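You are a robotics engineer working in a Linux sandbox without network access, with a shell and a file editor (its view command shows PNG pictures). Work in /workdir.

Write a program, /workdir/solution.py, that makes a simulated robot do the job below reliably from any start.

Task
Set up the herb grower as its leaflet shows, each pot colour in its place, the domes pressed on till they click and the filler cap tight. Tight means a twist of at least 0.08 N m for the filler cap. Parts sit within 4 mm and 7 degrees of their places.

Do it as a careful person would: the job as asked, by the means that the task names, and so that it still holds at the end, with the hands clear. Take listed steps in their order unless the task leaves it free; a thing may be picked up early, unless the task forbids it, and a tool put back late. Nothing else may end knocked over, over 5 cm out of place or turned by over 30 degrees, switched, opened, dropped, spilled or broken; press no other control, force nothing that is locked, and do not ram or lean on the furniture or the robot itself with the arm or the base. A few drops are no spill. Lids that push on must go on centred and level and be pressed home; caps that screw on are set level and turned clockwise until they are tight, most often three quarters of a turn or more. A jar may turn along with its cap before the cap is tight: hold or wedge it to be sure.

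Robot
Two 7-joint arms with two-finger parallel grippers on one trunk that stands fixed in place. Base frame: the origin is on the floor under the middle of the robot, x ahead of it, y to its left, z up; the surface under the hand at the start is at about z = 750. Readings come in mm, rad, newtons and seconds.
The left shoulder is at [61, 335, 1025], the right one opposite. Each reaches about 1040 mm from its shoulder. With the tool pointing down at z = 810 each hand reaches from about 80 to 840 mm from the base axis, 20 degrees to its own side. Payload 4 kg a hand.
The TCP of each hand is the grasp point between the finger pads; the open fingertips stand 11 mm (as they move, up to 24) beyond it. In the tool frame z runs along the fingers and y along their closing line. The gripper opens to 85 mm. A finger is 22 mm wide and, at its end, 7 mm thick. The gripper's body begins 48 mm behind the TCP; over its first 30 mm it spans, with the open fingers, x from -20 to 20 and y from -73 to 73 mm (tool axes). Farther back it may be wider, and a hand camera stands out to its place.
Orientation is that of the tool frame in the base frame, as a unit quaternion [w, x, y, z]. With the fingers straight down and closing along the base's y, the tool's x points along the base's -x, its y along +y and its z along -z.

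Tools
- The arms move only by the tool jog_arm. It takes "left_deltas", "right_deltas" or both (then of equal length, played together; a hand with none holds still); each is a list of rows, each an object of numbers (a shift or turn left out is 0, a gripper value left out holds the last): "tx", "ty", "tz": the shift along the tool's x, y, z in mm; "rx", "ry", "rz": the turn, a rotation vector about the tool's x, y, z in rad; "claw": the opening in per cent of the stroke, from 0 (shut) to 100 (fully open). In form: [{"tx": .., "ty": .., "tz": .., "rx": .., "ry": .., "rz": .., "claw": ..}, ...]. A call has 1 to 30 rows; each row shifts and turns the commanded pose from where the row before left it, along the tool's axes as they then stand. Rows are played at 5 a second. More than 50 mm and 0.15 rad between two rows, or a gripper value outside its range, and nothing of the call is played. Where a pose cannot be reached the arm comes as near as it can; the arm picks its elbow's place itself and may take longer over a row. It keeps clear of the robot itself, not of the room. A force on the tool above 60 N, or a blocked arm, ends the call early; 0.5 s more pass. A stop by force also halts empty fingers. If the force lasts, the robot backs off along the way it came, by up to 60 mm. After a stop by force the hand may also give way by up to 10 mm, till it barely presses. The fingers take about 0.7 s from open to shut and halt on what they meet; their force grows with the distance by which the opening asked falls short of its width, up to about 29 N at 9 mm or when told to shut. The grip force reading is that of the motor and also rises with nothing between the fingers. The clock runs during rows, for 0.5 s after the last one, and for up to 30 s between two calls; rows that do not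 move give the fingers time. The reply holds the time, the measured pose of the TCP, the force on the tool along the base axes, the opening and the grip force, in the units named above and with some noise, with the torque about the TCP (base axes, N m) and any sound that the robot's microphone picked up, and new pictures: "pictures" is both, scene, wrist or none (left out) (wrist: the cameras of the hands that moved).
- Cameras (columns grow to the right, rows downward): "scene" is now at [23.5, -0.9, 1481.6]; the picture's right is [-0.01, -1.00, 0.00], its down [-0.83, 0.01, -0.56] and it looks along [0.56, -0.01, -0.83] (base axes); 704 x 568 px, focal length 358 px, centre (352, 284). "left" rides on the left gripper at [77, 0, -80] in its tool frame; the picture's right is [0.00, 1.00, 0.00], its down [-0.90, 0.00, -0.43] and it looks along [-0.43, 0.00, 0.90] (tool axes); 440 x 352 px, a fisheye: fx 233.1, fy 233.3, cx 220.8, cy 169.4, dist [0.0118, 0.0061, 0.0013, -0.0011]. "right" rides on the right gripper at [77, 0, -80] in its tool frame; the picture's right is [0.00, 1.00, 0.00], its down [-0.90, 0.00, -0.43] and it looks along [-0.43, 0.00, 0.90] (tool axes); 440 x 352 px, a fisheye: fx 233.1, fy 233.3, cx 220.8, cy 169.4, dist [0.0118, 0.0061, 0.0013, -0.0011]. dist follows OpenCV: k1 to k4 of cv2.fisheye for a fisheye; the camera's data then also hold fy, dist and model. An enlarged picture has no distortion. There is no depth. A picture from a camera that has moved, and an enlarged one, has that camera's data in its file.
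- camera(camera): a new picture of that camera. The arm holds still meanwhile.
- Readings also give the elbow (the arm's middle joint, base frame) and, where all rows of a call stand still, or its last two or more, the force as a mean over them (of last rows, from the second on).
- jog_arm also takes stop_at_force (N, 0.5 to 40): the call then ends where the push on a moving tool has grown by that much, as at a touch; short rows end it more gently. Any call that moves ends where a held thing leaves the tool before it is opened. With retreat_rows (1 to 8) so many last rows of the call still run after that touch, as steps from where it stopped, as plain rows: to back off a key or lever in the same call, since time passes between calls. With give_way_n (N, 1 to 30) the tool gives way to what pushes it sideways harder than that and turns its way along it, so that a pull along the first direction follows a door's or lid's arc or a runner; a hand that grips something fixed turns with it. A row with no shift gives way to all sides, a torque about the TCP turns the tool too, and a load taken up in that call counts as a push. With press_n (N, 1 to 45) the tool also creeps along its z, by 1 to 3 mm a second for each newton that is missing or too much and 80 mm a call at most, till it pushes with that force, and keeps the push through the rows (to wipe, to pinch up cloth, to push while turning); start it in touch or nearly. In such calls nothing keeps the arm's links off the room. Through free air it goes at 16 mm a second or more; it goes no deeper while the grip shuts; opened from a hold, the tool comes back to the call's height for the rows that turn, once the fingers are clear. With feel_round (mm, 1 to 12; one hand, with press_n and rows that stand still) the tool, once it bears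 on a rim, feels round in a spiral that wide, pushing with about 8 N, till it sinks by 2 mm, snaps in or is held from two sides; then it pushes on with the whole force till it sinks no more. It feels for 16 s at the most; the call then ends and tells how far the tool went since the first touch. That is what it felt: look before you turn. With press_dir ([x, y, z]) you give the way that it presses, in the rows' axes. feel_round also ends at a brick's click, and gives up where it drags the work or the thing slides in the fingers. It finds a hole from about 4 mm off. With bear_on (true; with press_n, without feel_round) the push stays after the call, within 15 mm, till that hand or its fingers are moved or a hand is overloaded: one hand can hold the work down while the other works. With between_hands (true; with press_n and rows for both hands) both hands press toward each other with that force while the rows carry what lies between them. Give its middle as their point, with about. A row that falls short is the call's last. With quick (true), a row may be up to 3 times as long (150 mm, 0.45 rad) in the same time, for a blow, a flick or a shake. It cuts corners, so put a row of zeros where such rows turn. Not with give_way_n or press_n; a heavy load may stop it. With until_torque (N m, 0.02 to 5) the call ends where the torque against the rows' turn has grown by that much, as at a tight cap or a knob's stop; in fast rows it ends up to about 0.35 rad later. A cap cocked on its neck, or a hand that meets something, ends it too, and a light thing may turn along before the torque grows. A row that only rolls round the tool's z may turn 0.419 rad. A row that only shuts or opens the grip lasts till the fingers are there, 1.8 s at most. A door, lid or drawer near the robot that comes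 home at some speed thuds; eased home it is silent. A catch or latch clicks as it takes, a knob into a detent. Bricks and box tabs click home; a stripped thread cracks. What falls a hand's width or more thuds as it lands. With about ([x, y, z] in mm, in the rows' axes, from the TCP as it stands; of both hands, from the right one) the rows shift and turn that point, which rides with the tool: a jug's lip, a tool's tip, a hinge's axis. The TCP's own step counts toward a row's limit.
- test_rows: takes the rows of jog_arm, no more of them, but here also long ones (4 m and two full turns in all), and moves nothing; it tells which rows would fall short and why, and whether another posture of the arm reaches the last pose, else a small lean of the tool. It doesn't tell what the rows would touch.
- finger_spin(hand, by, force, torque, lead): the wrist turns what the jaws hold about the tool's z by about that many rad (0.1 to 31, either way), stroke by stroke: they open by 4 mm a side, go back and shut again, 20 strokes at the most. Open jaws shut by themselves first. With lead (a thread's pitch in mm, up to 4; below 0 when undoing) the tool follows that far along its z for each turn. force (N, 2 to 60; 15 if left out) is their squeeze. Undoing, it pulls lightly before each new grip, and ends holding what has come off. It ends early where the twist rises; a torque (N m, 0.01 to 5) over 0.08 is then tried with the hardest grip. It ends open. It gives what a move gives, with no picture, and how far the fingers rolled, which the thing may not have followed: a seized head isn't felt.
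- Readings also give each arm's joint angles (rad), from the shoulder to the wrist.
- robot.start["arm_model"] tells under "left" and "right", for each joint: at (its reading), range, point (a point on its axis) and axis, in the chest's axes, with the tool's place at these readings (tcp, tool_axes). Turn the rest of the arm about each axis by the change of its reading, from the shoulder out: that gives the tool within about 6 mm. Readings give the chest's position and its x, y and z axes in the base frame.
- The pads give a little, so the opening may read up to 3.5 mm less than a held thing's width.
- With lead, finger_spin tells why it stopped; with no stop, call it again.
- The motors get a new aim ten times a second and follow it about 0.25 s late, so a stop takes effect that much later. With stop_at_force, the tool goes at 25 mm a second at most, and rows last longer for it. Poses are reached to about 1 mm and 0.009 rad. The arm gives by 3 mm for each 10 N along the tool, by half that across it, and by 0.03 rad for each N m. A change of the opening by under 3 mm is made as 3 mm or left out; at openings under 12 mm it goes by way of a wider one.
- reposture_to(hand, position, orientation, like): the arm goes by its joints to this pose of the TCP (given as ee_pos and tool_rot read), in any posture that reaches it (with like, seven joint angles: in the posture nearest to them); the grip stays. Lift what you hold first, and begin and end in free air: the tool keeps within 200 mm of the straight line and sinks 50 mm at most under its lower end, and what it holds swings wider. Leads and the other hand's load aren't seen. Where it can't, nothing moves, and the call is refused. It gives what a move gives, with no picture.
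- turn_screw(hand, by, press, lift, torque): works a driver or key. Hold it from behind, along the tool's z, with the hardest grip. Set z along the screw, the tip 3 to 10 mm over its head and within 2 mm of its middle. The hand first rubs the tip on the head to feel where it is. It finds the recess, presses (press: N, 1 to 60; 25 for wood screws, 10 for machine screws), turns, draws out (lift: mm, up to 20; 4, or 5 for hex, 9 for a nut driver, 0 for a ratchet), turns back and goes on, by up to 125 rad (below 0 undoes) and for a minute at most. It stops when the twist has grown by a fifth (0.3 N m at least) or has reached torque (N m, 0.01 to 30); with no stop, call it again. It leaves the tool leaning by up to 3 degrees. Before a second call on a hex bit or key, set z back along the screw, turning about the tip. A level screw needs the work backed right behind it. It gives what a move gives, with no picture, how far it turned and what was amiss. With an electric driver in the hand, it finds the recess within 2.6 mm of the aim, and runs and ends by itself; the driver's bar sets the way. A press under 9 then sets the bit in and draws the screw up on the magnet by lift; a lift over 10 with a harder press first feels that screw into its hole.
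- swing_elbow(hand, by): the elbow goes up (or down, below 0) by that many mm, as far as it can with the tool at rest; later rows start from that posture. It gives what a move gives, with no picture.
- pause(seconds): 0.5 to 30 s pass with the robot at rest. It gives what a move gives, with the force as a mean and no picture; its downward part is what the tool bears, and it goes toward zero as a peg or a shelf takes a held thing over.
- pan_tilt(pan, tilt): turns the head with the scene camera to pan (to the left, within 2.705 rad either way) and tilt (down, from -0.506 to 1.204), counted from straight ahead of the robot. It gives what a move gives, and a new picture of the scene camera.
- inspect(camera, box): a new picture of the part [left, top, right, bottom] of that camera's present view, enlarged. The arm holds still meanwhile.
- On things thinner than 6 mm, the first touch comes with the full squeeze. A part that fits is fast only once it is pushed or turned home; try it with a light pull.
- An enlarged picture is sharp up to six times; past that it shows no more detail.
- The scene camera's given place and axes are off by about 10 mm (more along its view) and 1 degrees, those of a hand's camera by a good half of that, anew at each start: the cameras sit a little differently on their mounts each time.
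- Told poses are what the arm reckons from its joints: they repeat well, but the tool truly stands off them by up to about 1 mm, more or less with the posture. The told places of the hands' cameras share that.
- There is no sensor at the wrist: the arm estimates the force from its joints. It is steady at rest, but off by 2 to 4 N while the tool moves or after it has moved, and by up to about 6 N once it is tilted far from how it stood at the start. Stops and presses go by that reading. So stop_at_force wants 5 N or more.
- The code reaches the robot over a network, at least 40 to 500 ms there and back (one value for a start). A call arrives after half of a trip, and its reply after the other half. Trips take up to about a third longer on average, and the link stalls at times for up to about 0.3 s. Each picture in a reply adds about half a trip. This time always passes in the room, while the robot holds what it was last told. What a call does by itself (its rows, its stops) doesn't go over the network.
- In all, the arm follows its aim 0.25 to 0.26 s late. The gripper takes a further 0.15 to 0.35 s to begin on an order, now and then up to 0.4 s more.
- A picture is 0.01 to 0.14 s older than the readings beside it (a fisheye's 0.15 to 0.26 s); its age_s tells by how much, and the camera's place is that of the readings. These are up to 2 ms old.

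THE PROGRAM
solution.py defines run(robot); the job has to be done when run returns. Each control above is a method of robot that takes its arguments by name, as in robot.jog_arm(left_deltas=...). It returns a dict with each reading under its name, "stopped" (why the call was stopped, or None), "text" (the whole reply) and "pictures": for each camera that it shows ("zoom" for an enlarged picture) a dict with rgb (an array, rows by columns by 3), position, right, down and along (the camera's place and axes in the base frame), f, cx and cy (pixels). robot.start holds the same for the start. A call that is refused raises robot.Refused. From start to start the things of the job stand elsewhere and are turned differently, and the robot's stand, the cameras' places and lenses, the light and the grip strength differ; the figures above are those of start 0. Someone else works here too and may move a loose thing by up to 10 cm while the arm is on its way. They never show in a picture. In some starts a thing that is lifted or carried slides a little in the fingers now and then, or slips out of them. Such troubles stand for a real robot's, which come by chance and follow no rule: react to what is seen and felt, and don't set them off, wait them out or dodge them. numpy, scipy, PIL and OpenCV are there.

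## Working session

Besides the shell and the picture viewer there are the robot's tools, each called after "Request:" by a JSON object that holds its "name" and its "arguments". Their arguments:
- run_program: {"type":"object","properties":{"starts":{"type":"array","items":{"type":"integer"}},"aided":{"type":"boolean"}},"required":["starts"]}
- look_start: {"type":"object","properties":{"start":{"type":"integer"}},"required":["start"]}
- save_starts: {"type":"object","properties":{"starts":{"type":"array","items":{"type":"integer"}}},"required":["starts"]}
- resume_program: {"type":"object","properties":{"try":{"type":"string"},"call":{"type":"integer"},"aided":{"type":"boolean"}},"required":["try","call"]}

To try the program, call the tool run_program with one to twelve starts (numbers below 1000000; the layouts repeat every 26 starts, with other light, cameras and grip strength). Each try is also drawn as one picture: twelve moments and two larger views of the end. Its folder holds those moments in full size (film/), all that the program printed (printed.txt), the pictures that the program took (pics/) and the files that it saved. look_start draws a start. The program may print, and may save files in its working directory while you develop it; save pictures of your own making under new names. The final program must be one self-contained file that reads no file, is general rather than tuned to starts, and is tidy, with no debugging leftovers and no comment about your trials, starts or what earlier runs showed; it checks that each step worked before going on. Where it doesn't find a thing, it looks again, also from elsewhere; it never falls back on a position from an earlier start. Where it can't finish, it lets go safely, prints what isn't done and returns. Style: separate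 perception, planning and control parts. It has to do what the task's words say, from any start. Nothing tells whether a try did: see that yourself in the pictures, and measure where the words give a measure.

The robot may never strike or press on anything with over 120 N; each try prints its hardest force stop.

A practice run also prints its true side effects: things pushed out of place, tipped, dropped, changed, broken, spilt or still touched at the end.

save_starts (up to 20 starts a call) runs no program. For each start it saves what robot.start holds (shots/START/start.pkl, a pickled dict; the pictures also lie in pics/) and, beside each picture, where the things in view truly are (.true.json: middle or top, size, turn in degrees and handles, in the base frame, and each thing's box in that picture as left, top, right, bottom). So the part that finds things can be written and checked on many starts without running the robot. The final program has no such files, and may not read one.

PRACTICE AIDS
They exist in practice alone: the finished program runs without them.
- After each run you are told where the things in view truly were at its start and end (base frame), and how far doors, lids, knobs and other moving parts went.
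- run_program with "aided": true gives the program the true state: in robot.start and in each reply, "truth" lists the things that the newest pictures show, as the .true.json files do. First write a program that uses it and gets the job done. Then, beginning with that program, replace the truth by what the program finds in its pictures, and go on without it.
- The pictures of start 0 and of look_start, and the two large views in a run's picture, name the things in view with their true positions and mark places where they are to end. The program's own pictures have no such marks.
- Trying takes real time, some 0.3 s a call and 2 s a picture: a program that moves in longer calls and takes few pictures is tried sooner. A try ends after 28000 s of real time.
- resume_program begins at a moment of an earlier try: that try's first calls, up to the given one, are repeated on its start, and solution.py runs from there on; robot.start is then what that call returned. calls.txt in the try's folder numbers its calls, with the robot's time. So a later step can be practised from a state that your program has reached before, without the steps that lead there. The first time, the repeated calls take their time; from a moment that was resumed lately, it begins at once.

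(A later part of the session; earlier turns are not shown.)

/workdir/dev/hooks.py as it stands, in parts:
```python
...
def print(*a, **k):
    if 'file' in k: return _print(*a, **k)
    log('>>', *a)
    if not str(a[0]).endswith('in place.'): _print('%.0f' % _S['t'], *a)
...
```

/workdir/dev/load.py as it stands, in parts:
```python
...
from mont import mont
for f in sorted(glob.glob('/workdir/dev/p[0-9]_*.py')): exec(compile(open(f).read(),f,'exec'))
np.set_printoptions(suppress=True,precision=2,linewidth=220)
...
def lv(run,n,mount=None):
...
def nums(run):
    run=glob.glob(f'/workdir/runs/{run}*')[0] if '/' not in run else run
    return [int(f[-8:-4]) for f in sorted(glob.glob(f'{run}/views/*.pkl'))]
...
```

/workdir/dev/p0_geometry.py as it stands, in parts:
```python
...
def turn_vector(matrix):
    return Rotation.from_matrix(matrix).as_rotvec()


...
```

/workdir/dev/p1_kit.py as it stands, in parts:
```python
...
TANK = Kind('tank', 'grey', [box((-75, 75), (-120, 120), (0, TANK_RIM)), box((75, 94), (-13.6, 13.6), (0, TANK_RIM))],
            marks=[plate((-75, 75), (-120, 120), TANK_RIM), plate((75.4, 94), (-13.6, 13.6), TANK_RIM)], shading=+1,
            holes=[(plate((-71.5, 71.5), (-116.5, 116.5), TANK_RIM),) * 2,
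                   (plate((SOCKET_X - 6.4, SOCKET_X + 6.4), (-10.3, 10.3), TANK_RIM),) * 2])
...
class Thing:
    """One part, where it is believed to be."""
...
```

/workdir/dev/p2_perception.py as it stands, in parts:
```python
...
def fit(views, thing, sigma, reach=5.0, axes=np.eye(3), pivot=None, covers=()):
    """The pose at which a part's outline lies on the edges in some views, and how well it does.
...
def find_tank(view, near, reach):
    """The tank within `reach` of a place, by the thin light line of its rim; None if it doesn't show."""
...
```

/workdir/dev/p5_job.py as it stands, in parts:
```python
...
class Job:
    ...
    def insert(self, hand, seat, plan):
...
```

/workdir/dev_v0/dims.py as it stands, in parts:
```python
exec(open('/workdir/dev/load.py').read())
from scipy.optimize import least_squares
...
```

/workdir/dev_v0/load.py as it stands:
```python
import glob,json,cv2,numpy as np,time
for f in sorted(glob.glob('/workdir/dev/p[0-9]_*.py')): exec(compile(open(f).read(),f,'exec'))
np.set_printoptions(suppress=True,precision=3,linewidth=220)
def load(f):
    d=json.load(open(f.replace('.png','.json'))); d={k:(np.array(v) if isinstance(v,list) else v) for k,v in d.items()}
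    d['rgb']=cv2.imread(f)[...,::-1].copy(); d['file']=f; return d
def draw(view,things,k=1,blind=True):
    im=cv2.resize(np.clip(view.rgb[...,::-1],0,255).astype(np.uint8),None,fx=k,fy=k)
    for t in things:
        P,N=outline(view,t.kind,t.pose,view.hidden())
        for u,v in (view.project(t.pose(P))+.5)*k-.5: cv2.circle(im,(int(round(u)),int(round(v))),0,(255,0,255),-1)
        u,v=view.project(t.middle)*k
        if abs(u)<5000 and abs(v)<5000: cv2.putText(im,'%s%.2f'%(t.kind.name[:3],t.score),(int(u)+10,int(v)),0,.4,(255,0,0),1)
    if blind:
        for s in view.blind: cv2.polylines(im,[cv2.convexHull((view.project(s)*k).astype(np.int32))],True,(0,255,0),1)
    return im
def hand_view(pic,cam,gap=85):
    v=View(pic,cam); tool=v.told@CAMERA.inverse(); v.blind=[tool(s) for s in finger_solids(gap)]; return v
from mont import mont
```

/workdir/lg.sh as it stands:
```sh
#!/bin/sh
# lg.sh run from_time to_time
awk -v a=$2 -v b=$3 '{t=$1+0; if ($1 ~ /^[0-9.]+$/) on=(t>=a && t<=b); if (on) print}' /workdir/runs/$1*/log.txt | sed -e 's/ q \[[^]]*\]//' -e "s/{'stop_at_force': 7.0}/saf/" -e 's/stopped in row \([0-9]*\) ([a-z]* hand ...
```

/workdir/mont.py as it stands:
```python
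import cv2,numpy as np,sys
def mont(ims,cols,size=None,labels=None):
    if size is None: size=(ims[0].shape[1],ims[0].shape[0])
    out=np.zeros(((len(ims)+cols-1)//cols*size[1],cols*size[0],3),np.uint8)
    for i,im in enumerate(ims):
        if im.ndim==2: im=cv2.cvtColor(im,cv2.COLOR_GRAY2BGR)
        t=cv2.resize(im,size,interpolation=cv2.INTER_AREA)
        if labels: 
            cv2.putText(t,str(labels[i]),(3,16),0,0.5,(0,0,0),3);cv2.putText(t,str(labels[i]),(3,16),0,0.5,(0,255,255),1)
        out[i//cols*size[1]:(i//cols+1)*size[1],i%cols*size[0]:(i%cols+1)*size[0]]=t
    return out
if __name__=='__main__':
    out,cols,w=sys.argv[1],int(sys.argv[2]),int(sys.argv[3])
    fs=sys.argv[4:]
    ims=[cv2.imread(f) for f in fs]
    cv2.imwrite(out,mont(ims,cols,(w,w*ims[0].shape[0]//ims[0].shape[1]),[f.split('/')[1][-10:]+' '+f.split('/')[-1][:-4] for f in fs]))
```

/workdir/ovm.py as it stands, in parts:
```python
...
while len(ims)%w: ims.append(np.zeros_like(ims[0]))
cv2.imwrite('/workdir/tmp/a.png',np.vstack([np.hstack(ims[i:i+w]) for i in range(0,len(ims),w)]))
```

```bash
cd /workdir && ./lg.sh 011_start3 214 240 190; ./lg.sh 011_start4 270 283 190; python3 - <<'EOF'
import glob,cv2,numpy as np
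ims=[]
for r,n in (('011_start3',156),('011_start3',163),('011_start3',170),('011_start4',173),('011_start4',181),('011_start4',188)):
    im=cv2.imread(f'/workdir/runs/{r}/ov/{n:04d}.jpg'); c=np.zeros((440,440,3),np.uint8)
    if im is not None: c[:im.shape[0],:im.shape[1]]=im[:440,:440]
    cv2.putText(c,str(n),(4,16),0,.6,(0,0,255),2); ims.append(c)
cv2.imwrite('/workdir/tmp/a.png',np.vstack([np.hstack(ims[:3]),np.hstack(ims[3:])]))
EOF
```

```text
 214.8 #144 l 3 [527.3 9.6 883.2] yaw -60 tilt 5 F [-1.4, -1.0, 2.2] g 85.2 
 214.8 fit 145 yellow pot q 0.98 moved [-0.2 -0.1 2. ] [ 0.1 -0.1 -0. ] true-err [-0.2 -0.7 1.7] tilt 0 yaw -123.0
 214.8 fit 145 yellow pot q 0.60 moved [-1. 0.9 0. ] [ 0. -0. -0.] true-err [-1. 0.2 -0.3] tilt 0 yaw -123.0
 214.8 >> The yellow pot is in place.
 214.8 == state 145 before green pot 6
 214.8 plan green pot [848.5 305.6 775.5] 0.7s cost 2.3 side 1 pick [842.8 307.1 809.4] yaw -15 tilt 30 gap 70 drop 6.0 -> seat [533.3 -73.7 843.6] yaw -90 tilt 30
 218.8 #147 l 12 [808.3 317.5 857.5] yaw -15 tilt 30 F [-3.2, -2.2, -1.9] g 85.2 
 218.8 notice [148] 0.2s green pot [848.6 305.4 775.5] 0.85
 218.8 plan green pot [848.6 305.4 775.5] 0.6s cost 2.3 side 1 pick [842.9 306.9 809.4] yaw -15 tilt 30 gap 70 drop 6.0 -> seat [533.3 -73.7 843.6] yaw -90 tilt 30
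 220.9 #150 l 3 [842.7 305.9 860.4] yaw -15 tilt 30 F [-1.7, -1.6, -0.2] g 70.0 
 222.0 #151 l 3 [843. 307.1 835.2] yaw -15 tilt 30 F [-0.1, -1.2, 0.2] g 70.0 
 224.0 #152 l 7 saf [843.5 307. 809.4] yaw -15 tilt 30 F [0.1, -1.4, 0.1] g 70.0 
 225.8 #153 l 1 [843.5 306.9 810.6] yaw -15 tilt 30 F [-0.6, -1.3, 1.6] g 40.0 
 231.5 #155 l 25 [532.4 -43.7 906.3] yaw -90 tilt 30 F [-1.4, 0.2, 0.9] g 40.0 
 231.5 fit 156 green pot q 0.69 moved [-0.2 0.5 -0. ] [ 0. -0. -0.] true-err [ 0.2 -1. 0.2] tilt 0 yaw 162.0
 231.5 fit 156 pot deck q 0.47 moved [0. 1.2 0. ] [ 0. 0. -0.] true-err [-0.8 1.7 -0.3] tilt 0 yaw -90.0
 233.1 #157 l 4 [532.9 -73.4 889.9] yaw -90 tilt 30 F [-2.0, 0.9, 0.7] g 40.0 
 234.6 #158 l 5 saf [533.3 -73.6 882. ] yaw -90 tilt 30 F [-2.6, 1.6, 3.0] g 40.0 
 235.9 #159 l 8 saf [533.4 -74.1 880.8] yaw -90 tilt 31 F [-0.5, -0.5, 0.8] g 40.0 TOUCH4 
 272.4 #169 l 18 [ 422.5 520.2 1082.9] yaw -0 tilt 10 F [2.0, 0.7, -0.5] g 85.3 
 276.4 #170 repo l 0 {'position': [420.0, 520.0, 1080.0]} [ 420.1 520.1 1079.9] yaw 0 tilt 10 F [0.4, 0.3, -0.1] g 85.3 
 279.9 #172 r 14 [427.4 -44.6 870.8] yaw 60 tilt 0 F [-0.2, 0.5, 0.8] g 85.3 
 279.9 notice [173] 0.3s plug [423.9 -36.5 777. ] 0.75; plug [ 436.1 -155.4 777. ] 0.64
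 279.9 plan plug [423.9 -36.5 777. ] 1.2s cost 1.5 side -1 pick [423.9 -36.5 810.9] yaw 60 tilt 0 gap 50 drop 12.2 -> seat [599.2 -14.8 848.4] yaw 45 tilt 0
 282.8 #175 r 3 [424.2 -37.4 863.4] yaw 60 tilt 0 F [-0.2, -0.9, 0.4] g 50.4 
```

View /workdir/tmp/a.png

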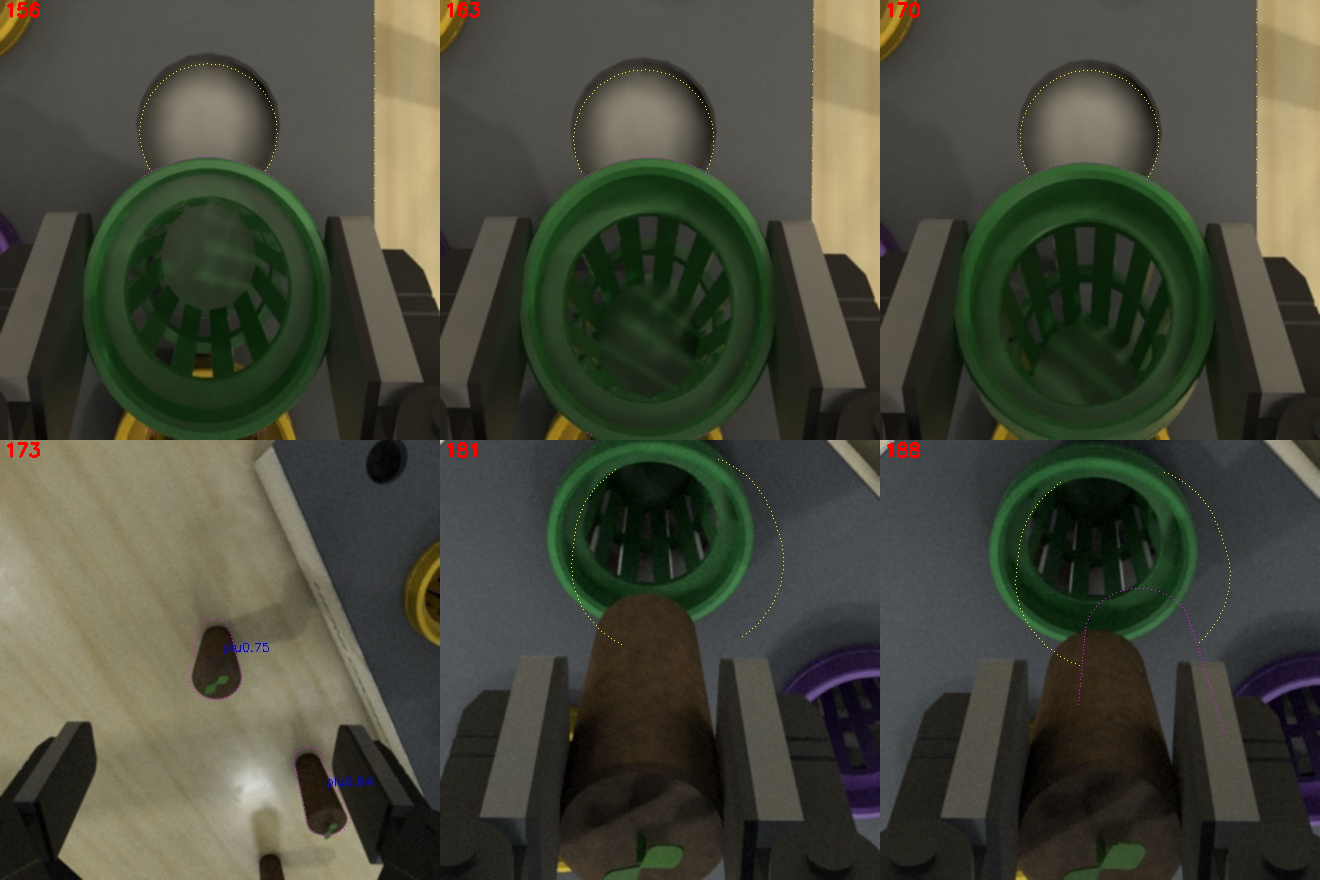

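```bash
cd /workdir && grep -h calibrated runs/011*/log.txt | cut -c1-260; grep -h "== state" runs/011_start0/log.txt | tr '\n' ';' | sed 's/  */ /g;s/== state//g'; echo; grep "== state" runs/011_start2/log.txt | tail -3; ./lg.sh 011_start2 560 700 200
```

```text
  74.0 calibrated on 10 tank [564.1 -40.5 749.9] r[0. 0. 0.] {'left': array([  0.2,   0.3,   8.7,  -3.3, -10.8,  11.1]), 'right': array([-3.4, -1.1,  0.9,  8.4,  2.8, -3.4])}
  65.1 calibrated on 10 tank [564.8 -90.  749.7] r[ 0.  0. -0.] {'left': array([-2.4,  2.6,  0.7,  5.6,  3.8, -1.1]), 'right': array([ -4.3,   1.9,  -2.7,   8.8,  -1.7, -10.7])}
  61.7 calibrated on 9 tank [564.5 -40.  749.7] r[0.  0.  0.1] {'left': array([  0.8,  -2.6,   0.4,  -6.5,   4.2, -14.8]), 'right': array([  0. ,   1.5, -14.8,   1.8,   3.2,  -9.1])}
  65.4 calibrated on 10 tank [564.8 -90.  749.7] r[ 0.  0. -0.] {'left': array([ 1.5,  1.4,  6.2,  4.8, -6.6, -4.6]), 'right': array([-10.8,  -8.7,  -1.2, -15.1,  36.4, -13.7])}
 74.0  46 before pot deck 1; 130.3  67 before green pot 2; 157.3  86 before purple pot 3; 184.8  105 before yellow pot 4; 215.4  124 before yellow pot 5; 246.7  143 before green pot 6; 278.3  162 before plug 7; 313.5  184 before plug 8; 342.5  203 before plug 9; 370.6  223 before plug 10; 415.6  251 before plug 11; 450.4  270 before dome 12; 492.2  293 before dome 13; 531.5  315 before dome 14; 569.9  338 before dome 15; 613.2  361 before dome 16; 679.4  390 before filler cap 17; 817.9  443 before level float 18;
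 521.4 == state 360 before dome 16
 558.8 == state 383 before filler cap 17
 664.3 == state 417 before level float 18
 564.5 #385 r 14 [ 786.8 -478.6 828.1] yaw -15 tilt 20 F [2.7, 0.3, -1.1] g 84.8 
 564.5 notice [386] 0.1s filler cap [ 813.9 -485.5 757. ] 0.96
 564.5 plan filler cap [ 813.9 -485.5 757. ] 1.9s cost 1.6 side -1 pick [ 809.4 -484.3 779.3] yaw -15 tilt 20 gap 56 drop 0.0 -> STOP [ 695.4 -490. 779.3] yaw -0 tilt 20
 568.3 #388 r 3 [ 809.6 -484.2 826.2] yaw -15 tilt 20 F [1.1, 0.1, -1.0] g 56.0 
 569.5 #389 r 3 [ 809.5 -484.1 798.8] yaw -15 tilt 20 F [1.4, -2.3, 0.3] g 56.0 
 571.1 #390 r 5 saf [ 809.5 -484.8 779.3] yaw -15 tilt 20 F [-0.4, -0.6, -1.1] g 56.0 
 572.9 #391 r 1 [ 809.4 -484.7 779.4] yaw -15 tilt 20 F [-0.5, -0.8, -0.7] g 30.1 
 575.1 #393 r 7 [ 695.5 -489.8 791. ] yaw 0 tilt 20 F [3.1, -0.7, -0.9] g 30.1 
 577.6 #394 r 9 saf [ 696.2 -489.9 779.5] yaw 0 tilt 20 F [0.6, -1.1, 0.4] g 30.1 TOUCH9 
 578.7 #395 r 1 [ 696.1 -489.9 779.4] yaw 0 tilt 20 F [0.8, -0.8, -0.4] g 40.6 
 579.9 #396 r 3 [ 695.7 -490. 819.6] yaw 0 tilt 20 F [1.5, -1.9, -1.5] g 40.6 
 579.9 plan filler cap [ 700.8 -490. 757.1] 1.1s cost 1.5 side -1 pick [ 700.8 -490. 777.1] yaw 0 tilt 0 gap 56 drop 0.0 -> seat [ 521.2 -185.9 854.7] yaw 45 tilt -0
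 582.4 #398 r 4 [ 682.5 -489.5 831.7] yaw -0 tilt 12 F [2.7, -0.6, 0.1] g 84.8 
 582.4 notice [399] 0.2s filler cap [ 700.8 -490. 757.1] 0.85
 582.4 plan filler cap [ 700.8 -490. 757.1] 1.0s cost 1.5 side -1 pick [ 700.8 -490. 777.1] yaw 0 tilt 0 gap 56 drop 0.0 -> seat [ 521.2 -185.9 854.7] yaw 45 tilt -0
 585.2 #401 r 4 [ 700.6 -490.2 822.6] yaw 0 tilt -0 F [1.5, -2.0, 0.9] g 56.0 
 586.4 #402 r 3 [ 701.4 -490.2 797.6] yaw 0 tilt 0 F [0.8, -1.6, -0.1] g 56.0 
 588.2 #403 r 6 saf [ 701.5 -490.2 777.5] yaw 0 tilt 0 F [2.4, -1.8, -0.5] g 56.0 
 589.5 #404 r 1 [ 701.4 -490.2 777.3] yaw 0 tilt 0 F [2.1, -2.1, -0.4] g 29.4 
 593.8 #406 r 18 [ 520.9 -186.1 887.7] yaw 44 tilt 0 F [0.8, -0.9, 0.2] g 29.4 
 593.8 fit 407 filler cap q 0.97 moved [-0.1 0.1 -0. ] [0. 0. 0.] 
 593.8 fit 407 pot deck q 0.10 moved [-0.4 0. 0. ] [-0. 0. -0.] true-err [-0.1 0.1 -0.3] tilt 0 yaw -90.0
 595.2 #408 r 3 [ 521.9 -185.4 867.8] yaw 45 tilt 0 F [0.1, -0.5, 0.1] g 29.4 
 596.9 #409 r 5 saf [ 522.3 -185.4 864.2] yaw 45 tilt 0 F [0.0, -2.0, 0.1] g 29.4 TOUCH5 
 608.1 #410 r 5 {'press_n': 10, 'feel_round': 4} [ 515.8 -191.1 857.4] yaw 44 tilt 0 F [7.0, -6.0, 7.4] g 29.4 {'went': [-6.6, -5.8, -1.2]} 
 608.8 #411 r 1 [ 514.1 -190.9 857.6] yaw 44 tilt 0 F [5.3, -5.5, 4.3] g 29.4 
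 610.4 #412 r 1 [ 514.1 -190.9 857.6] yaw 44 tilt 0 F [1.4, -2.5, -0.6] g 41.6 
 661.2 #413 fing r 0 {'by': 12, 'force': 25, 'torque': 0.15, 'lead': 3} [ 513.1 -191. 852.5] yaw -103 tilt -1 F [3.4, -1.2, -1.4] g 44.5 {'fingers rolled': 12.008, 'strokes': 5} 
 662.4 #414 r 3 [ 513.3 -191.5 898.1] yaw -103 tilt -0 F [1.2, -1.7, -0.6] g 44.5 
 664.3 #416 r 6 [ 520.9 -151. 897. ] yaw -90 tilt 25 F [2.2, -3.5, 0.3] g 85.1 
 664.3 fit 417 filler cap q 0.38 moved [-6.4 -4.2 1.4] [ 0.1 -0.1 -0. ] 
 664.3 >> The filler cap is in place.
 664.3 == state 417 before level float 18
 664.3 plan level float [ 581.2 -396.3 790. ] 0.9s cost 1.1 side -1 pick [ 581.2 -396.3 830.3] yaw 30 tilt 0 gap 41 drop 0.0 -> seat [521.5 6.2 854. ] yaw 75 tilt -0
 669.8 #419 r 19 [ 595.1 -388.6 903. ] yaw 30 tilt -0 F [-0.1, -0.6, 0.1] g 85.1 
 669.8 notice [420] 0.8s level float [ 580.9 -396.7 790. ] 0.88; rack [ 504.4 -386.6 762.5] 0.84
 669.8 plan level float [ 580.9 -396.7 790. ] 0.7s cost 1.1 side -1 pick [ 580.9 -396.7 830.3] yaw 15 tilt 0 gap 41 drop 0.0 -> seat [521.5 6.2 854. ] yaw 75 tilt -0
 673.0 #422 r 5 [ 581. -396.6 889.5] yaw 15 tilt 0 F [1.7, -1.2, -1.2] g 41.3 
 674.2 #423 r 3 [ 580.4 -396.4 864.7] yaw 15 tilt 0 F [1.5, -1.5, -0.2] g 41.3 
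 676.6 #424 r 9 saf [ 580.2 -396.5 830.4] yaw 15 tilt 0 F [-0.4, 0.2, -1.4] g 41.3 
 678.3 #425 r 1 [ 580.2 -396.5 830.7] yaw 15 tilt 0 F [-0.4, 0.2, -1.3] g 14.7 
 683.4 #427 r 22 [522.4 5.1 930.1] yaw 75 tilt 0 F [0.4, -1.3, -0.2] g 14.7 
 683.4 fit 428 level float q 1.00 moved [0.2 0. 0. ] [ 0. -0. 0.] true-err [-0.4 -0.7 -0.6] tilt 0 yaw 15.0
 683.4 fit 428 pot deck q 0.03 moved [-0.1 -0. 0. ] [0. 0. 0.] true-err [ 8.2 6.1 -0.3] tilt 0 yaw -90.0
 684.8 #429 r 3 [521.1 6.4 909.4] yaw 75 tilt 0 F [1.6, -2.3, -1.0] g 14.7 
 685.9 #430 r 3 [522.1 5.4 908.9] yaw 75 tilt 0 F [1.6, -0.5, -0.1] g 14.7 
 687.1 #431 r 3 [520.9 6.4 909.8] yaw 75 tilt 0 F [0.9, -1.5, 0.2] g 14.7 
 688.3 #432 r 3 [521.9 5.2 909.1] yaw 75 tilt 0 F [0.6, -1.5, 1.1] g 14.7 
 690.1 #433 r 5 saf [521.5 5.4 905.7] yaw 75 tilt 0 F [0.8, -1.2, 1.8] g 14.7 TOUCH5 
```

```bash
cd /workdir && grep -A32 "^#413" runs/011_start2/texts.txt | grep -v "^left_\|chest\|head pan" | cut -c1-250; ./lg.sh 011_start0 690 830 200 | grep -v "saf\| r 3 \|plan\|notice"; ./lg.sh 011_start0 830 915 200 | grep "fit\|press"; python3 - <<'EOF'
import sys; sys.path.insert(0,'/workdir/dev')
exec(open('/workdir/dev/load.py').read())
ims=[]
N=[n for n in nums('011_start0') if n>405]; print(N)
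for r,n in [('011_start2',407),('011_start2',417),('011_start2',428)]+[('011_start0',n) for n in N[:6]]:
    v=lv(r,n); im=np.clip(255*(v.raw[...,::-1]/255.)**.7,0,255).astype(np.uint8); c=np.zeros((440,440,3),np.uint8)
    c[:im.shape[0],:im.shape[1]]=im[:440,:440]
    cv2.putText(c,r[-1]+':'+str(n),(4,16),0,.6,(0,0,255),2); ims.append(c)
cv2.imwrite('/workdir/tmp/a.png',np.vstack([np.hstack(ims[:3]),np.hstack(ims[3:6]),np.hstack(ims[6:9])]))
EOF
```

```text
#413 time_s: 661.2
right_ee_pos: [513.1, -191.0, 852.5]
right_tool_rot: [0.006, -0.622, 0.783, 0.0]
right_ft_force: [3.4, -1.2, -1.4]
right_mean force: [3.49, -1.13, -1.31]
right_wrist_torque: [0.06, 0.46, -0.03]
right_finger_gap: 44.5
right_finger_force: 0.0
right_joint angles: [0.642, 0.639, 0.539, 1.721, -0.414, 0.887, -1.726]
right_elbow: [267.0, -182.8, 1361.0]
fingers rolled: 12.008
strokes: 5
#434 time_s: 707.3
 694.6 #398 r 1 [ 751.7 -439.6 778.9] yaw -0 tilt 10 F [2.2, -0.1, 1.2] g 29.2 
 696.7 #400 r 5 [ 697.6 -440.9 791. ] yaw -0 tilt 10 F [1.2, -1.8, -0.9] g 29.2 
 700.5 #402 r 1 [ 697.8 -440.2 778.8] yaw -0 tilt 10 F [1.5, -0.1, 3.6] g 41.6 
 704.6 #405 r 4 [ 696.7 -439.6 833.6] yaw 0 tilt 0 F [2.1, -1.3, 1.1] g 85.2 
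 712.7 #411 r 1 [ 700.7 -440.6 777.9] yaw -0 tilt -0 F [2.7, -1.6, 4.1] g 29.2 
 717.4 #413 r 18 [ 520.1 -136.5 887.4] yaw 44 tilt -0 F [1.0, -1.1, 2.7] g 29.2 
 717.4 fit 414 filler cap q 0.80 moved [-0.2 -0.1 0. ] [ 0. 0. -0.] 
 717.4 fit 414 pot deck q 0.10 moved [-1.1 0. 0. ] [-0. 0. -0.] true-err [-0.9 -1. -0.1] tilt 0 yaw -90.0
 731.1 #420 r 5 {'press_n': 10, 'feel_round': 4} [ 520.4 -133.8 859.2] yaw 45 tilt -0 F [0.5, -2.1, 4.2] g 29.2 {'went': [-0.8, 3.2, -5.6]} S5 (right hand): it sank and bears again, or is held from tw
 733.0 #422 r 4 [ 520.1 -137. 888.2] yaw 45 tilt -0 F [1.4, 0.1, -2.3] g 29.6 
 733.0 fit 423 filler cap q 0.81 moved [-0.1 -0.2 -0. ] [-0. -0. -0.] 
 733.0 fit 423 pot deck q 0.00 moved [0. 0. 0.] [0. 0. 0.] true-err [ 1.2 3. -17.1] tilt 7 yaw -90.0
 746.1 #429 r 5 {'press_n': 10, 'feel_round': 4} [ 521.1 -133.5 859.4] yaw 45 tilt 0 F [-1.3, -2.1, 1.8] g 29.6 {'went': [0.2, 2.7, -7.3]} S5 (right hand): it sank and bears again, or is held from two
 748.1 #431 r 5 [ 521.2 -137.4 887.6] yaw 45 tilt 0 F [2.6, -2.3, 2.3] g 29.6 
 748.1 fit 432 filler cap q 0.49 moved [0. 0.2 0. ] [-0. 0. -0.] 
 748.1 fit 432 pot deck q 0.00 moved [0. 0. 0.] [0. 0. 0.] true-err [ 5.2 6. -5.1] tilt 16 yaw -89.0
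 761.6 #437 r 5 {'press_n': 10, 'feel_round': 4} [ 519.9 -140.9 858.6] yaw 45 tilt -1 F [0.2, -1.4, 3.5] g 29.6 {'went': [-0.1, -6.2, -7.5]} S5 (right hand): it sank and bears again, or is held from t
 763.1 #438 r 1 [ 519.9 -140.9 858.5] yaw 45 tilt -1 F [0.2, -1.1, 2.0] g 41.6 
 814.2 #439 fing r 0 {'by': 12, 'force': 25, 'torque': 0.15, 'lead': 3} [ 516.6 -141.7 854.2] yaw -103 tilt 1 F [1.3, 0.2, 1.8] g 44.4 {'fingers rolled': 12.008, 'strokes': 5} 
 817.9 #442 r 6 [ 520.8 -102.2 899.1] yaw -90 tilt 25 F [1.7, -3.1, -1.4] g 85.2 
 817.9 fit 443 filler cap q 0.98 moved [-3.8 -4.6 -0.7] [ 0.2 -0.2 0. ] 
 817.9 >> The filler cap is in place.
 817.9 == state 443 before level float 18
 823.7 #445 r 17 [ 788.6 -308.7 898.7] yaw 15 tilt 25 F [-0.2, -1.0, 1.9] g 85.2 
 839.9 fit 454 level float q 0.83 moved [-0.4 0.2 -0. ] [-0. 0. 0.] true-err [-0.4 -0.4 -0.1] tilt 0 yaw 117.0
 839.9 fit 454 pot deck q 0.10 moved [ 0.2 0.8 -0. ] [ 0. -0. -0.] true-err [ 4.4 6.8 -0.1] tilt 0 yaw -89.0
 865.8 #460 r 5 {'press_n': 10, 'feel_round': 4} [527.2 46. 899.8] yaw 105 tilt 26 F [-1.1, 3.5, 9.8] g 14.8 {'went': [5.0, -3.5, -3.3]} 
 867.7 fit 463 level float q 1.00 moved [0.4 0.2 0. ] [ 0. -0. 0.] true-err [-0.4 -1.6 -1.2] tilt 1 yaw 123.0
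 867.7 fit 463 pot deck q 0.13 moved [ 1.2 0.7 -0. ] [-0. -0. -0.] true-err [ 4.4 6.7 -0.1] tilt 0 yaw -89.0
 890.5 #467 r 5 {'press_n': 10, 'feel_round': 4} [520.6 51.8 893.2] yaw 105 tilt 25 F [5.2, -4.8, 10.2] g 15.2 {'went': [-2.8, 1.5, -7.2]} 
 892.4 fit 470 level float q 0.88 moved [-0.1 0.1 0. ] [ 0. 0. -0.] true-err [ 0.8 -3.8 -2.8] tilt 14 yaw 122.0
 892.4 fit 470 pot deck q 0.21 moved [-0.1 0.3 -0. ] [ 0. 0. -0.] true-err [ 3.1 4.3 -0.1] tilt 0 yaw -87.0
[406, 414, 423, 432, 443, 446, 454, 463, 470]
```

View /workdir/tmp/a.png

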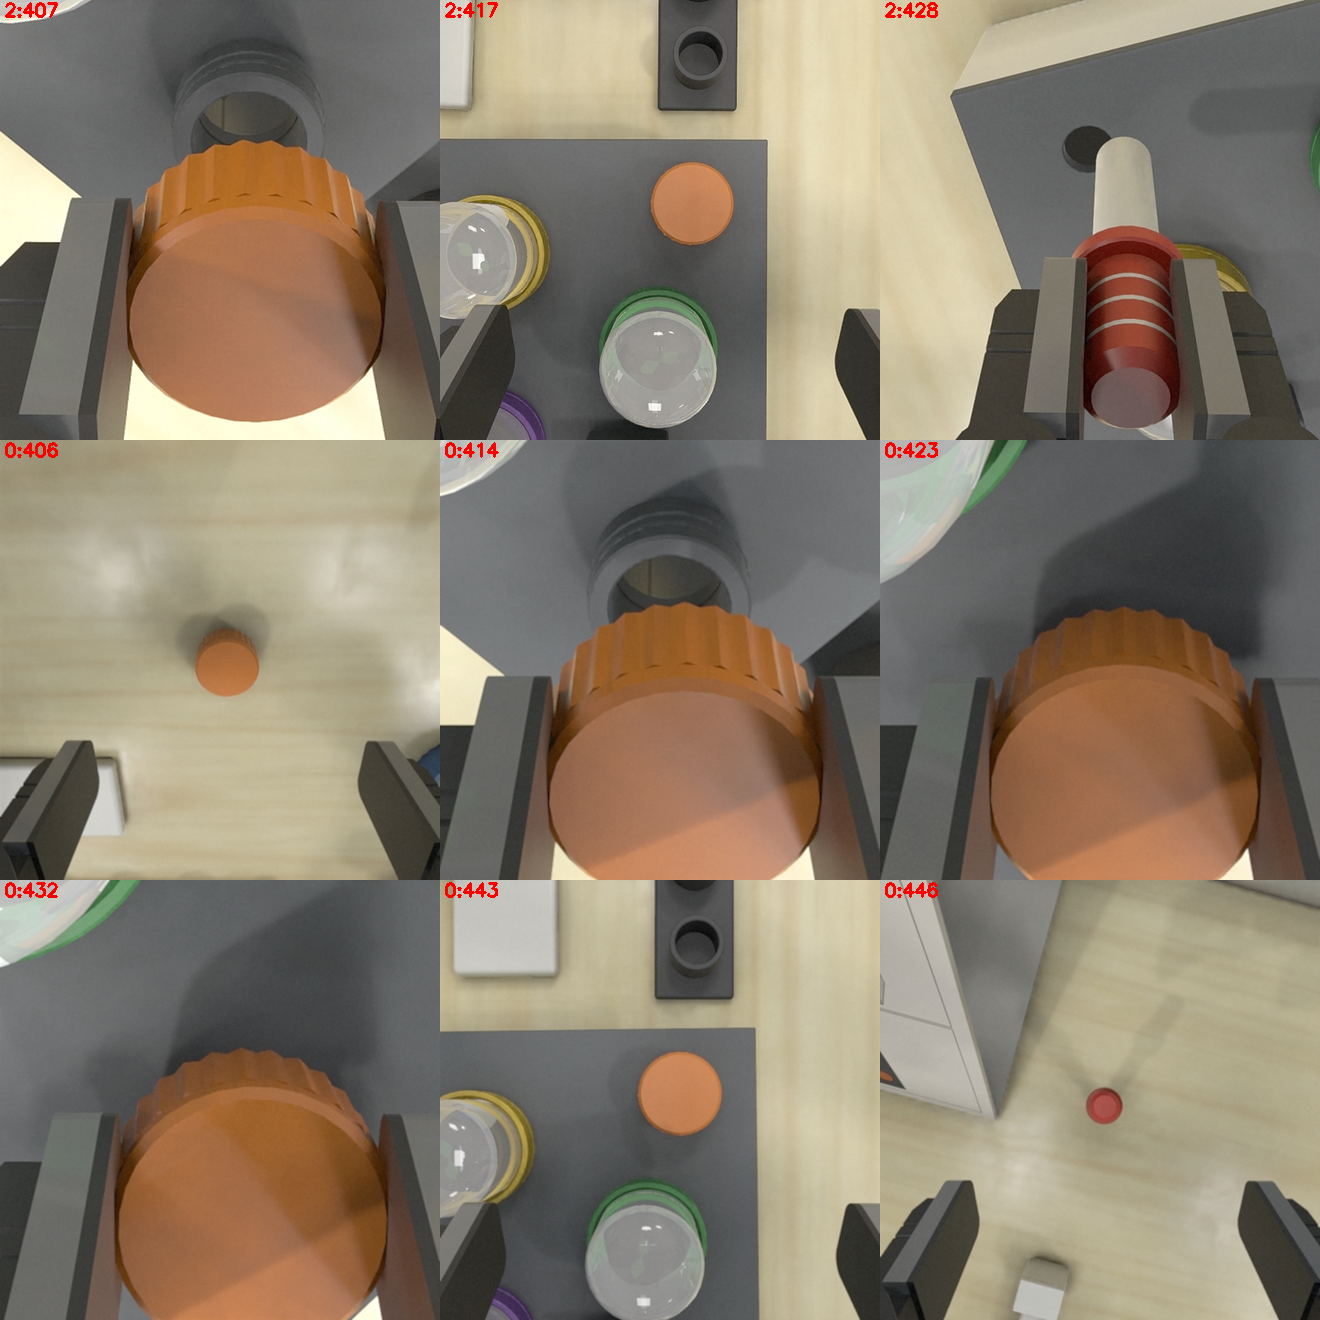

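```bash
cd /workdir && cat > t9.py <<'EOF'
import sys; sys.path.insert(0,'dev')
exec(open('dev/load.py').read())
run=sys.argv[1]
V=[lv(run,n) for n in nums(run)[:14]]
tank=V[-1].built[0]
for v in V: v.camera.mount=np.zeros(6)
ims=[]
for v in V:
    seen=find_tank(v,tank.middle,40)
    if not seen: print(v.n,v.camera.name,'-'); continue
    pose,q=fit([v],seen,(5,5,10,.015,.015,.02),5.0)
    print(v.n,v.camera.name,'found %.2f'%seen.score,seen.pose.p.round(1),'q %.2f'%q,pose.p.round(1),np.degrees(turn_vector(pose.R)).round(1))
    if v.camera.name==sys.argv[2]: ims.append(cv2.resize(draw(v,[(Thing(TANK,pose),M)]),(600,600)))
while len(ims)%3: ims.append(np.zeros_like(ims[0]))
cv2.imwrite('tmp/a.png',np.vstack([np.hstack(ims[i:i+3]) for i in range(0,len(ims),3)]))
EOF
python3 t9.py 011_start4 right
```

```text
5 left -
8 left -
11 left found 0.31 [560.5 -93.4 750. ] q 0.96 [562.4 -91.  756.6] [-0.1  0.2 -0.3]
14 left found 0.47 [565.  -94.9 750. ] q 0.87 [563.7 -93.  754.7] [-0.2 -0.1 -0.3]
17 left found 0.60 [563.5 -88.9 750. ] q 0.98 [565.3 -92.2 755.6] [ 0.1  0.1 -0.2]
20 left found 0.60 [566.5 -91.9 750. ] q 0.97 [563.5 -90.4 755.5] [-0.   0.2 -0.3]
23 left found 0.60 [565.  -87.4 750. ] q 0.97 [566.  -88.4 755.3] [-0.2 -0.2 -0.2]
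28 right -
31 right -
34 right found 0.41 [566.5 -78.4 750. ] q 0.97 [561.6 -81.8 742.7] [ 0.5  0.3 -0.8]
37 right found 0.41 [562.  -82.9 750. ] q 0.52 [561.5 -83.5 760.3] [ 0.  -0.1 -0.9]
40 right found 0.36 [565.  -97.9 750. ] q 0.59 [566.1 -96.4 751.9] [-0.4 -0.2 -1.2]
43 right found 0.33 [559.  -91.9 750. ] q 0.59 [558.7 -93.1 751.1] [ 0.2  0.5 -0.9]
46 right found 0.36 [562.  -81.4 750. ] q 0.56 [562.5 -81.  755. ] [-0.1  0.4 -1.2]
```

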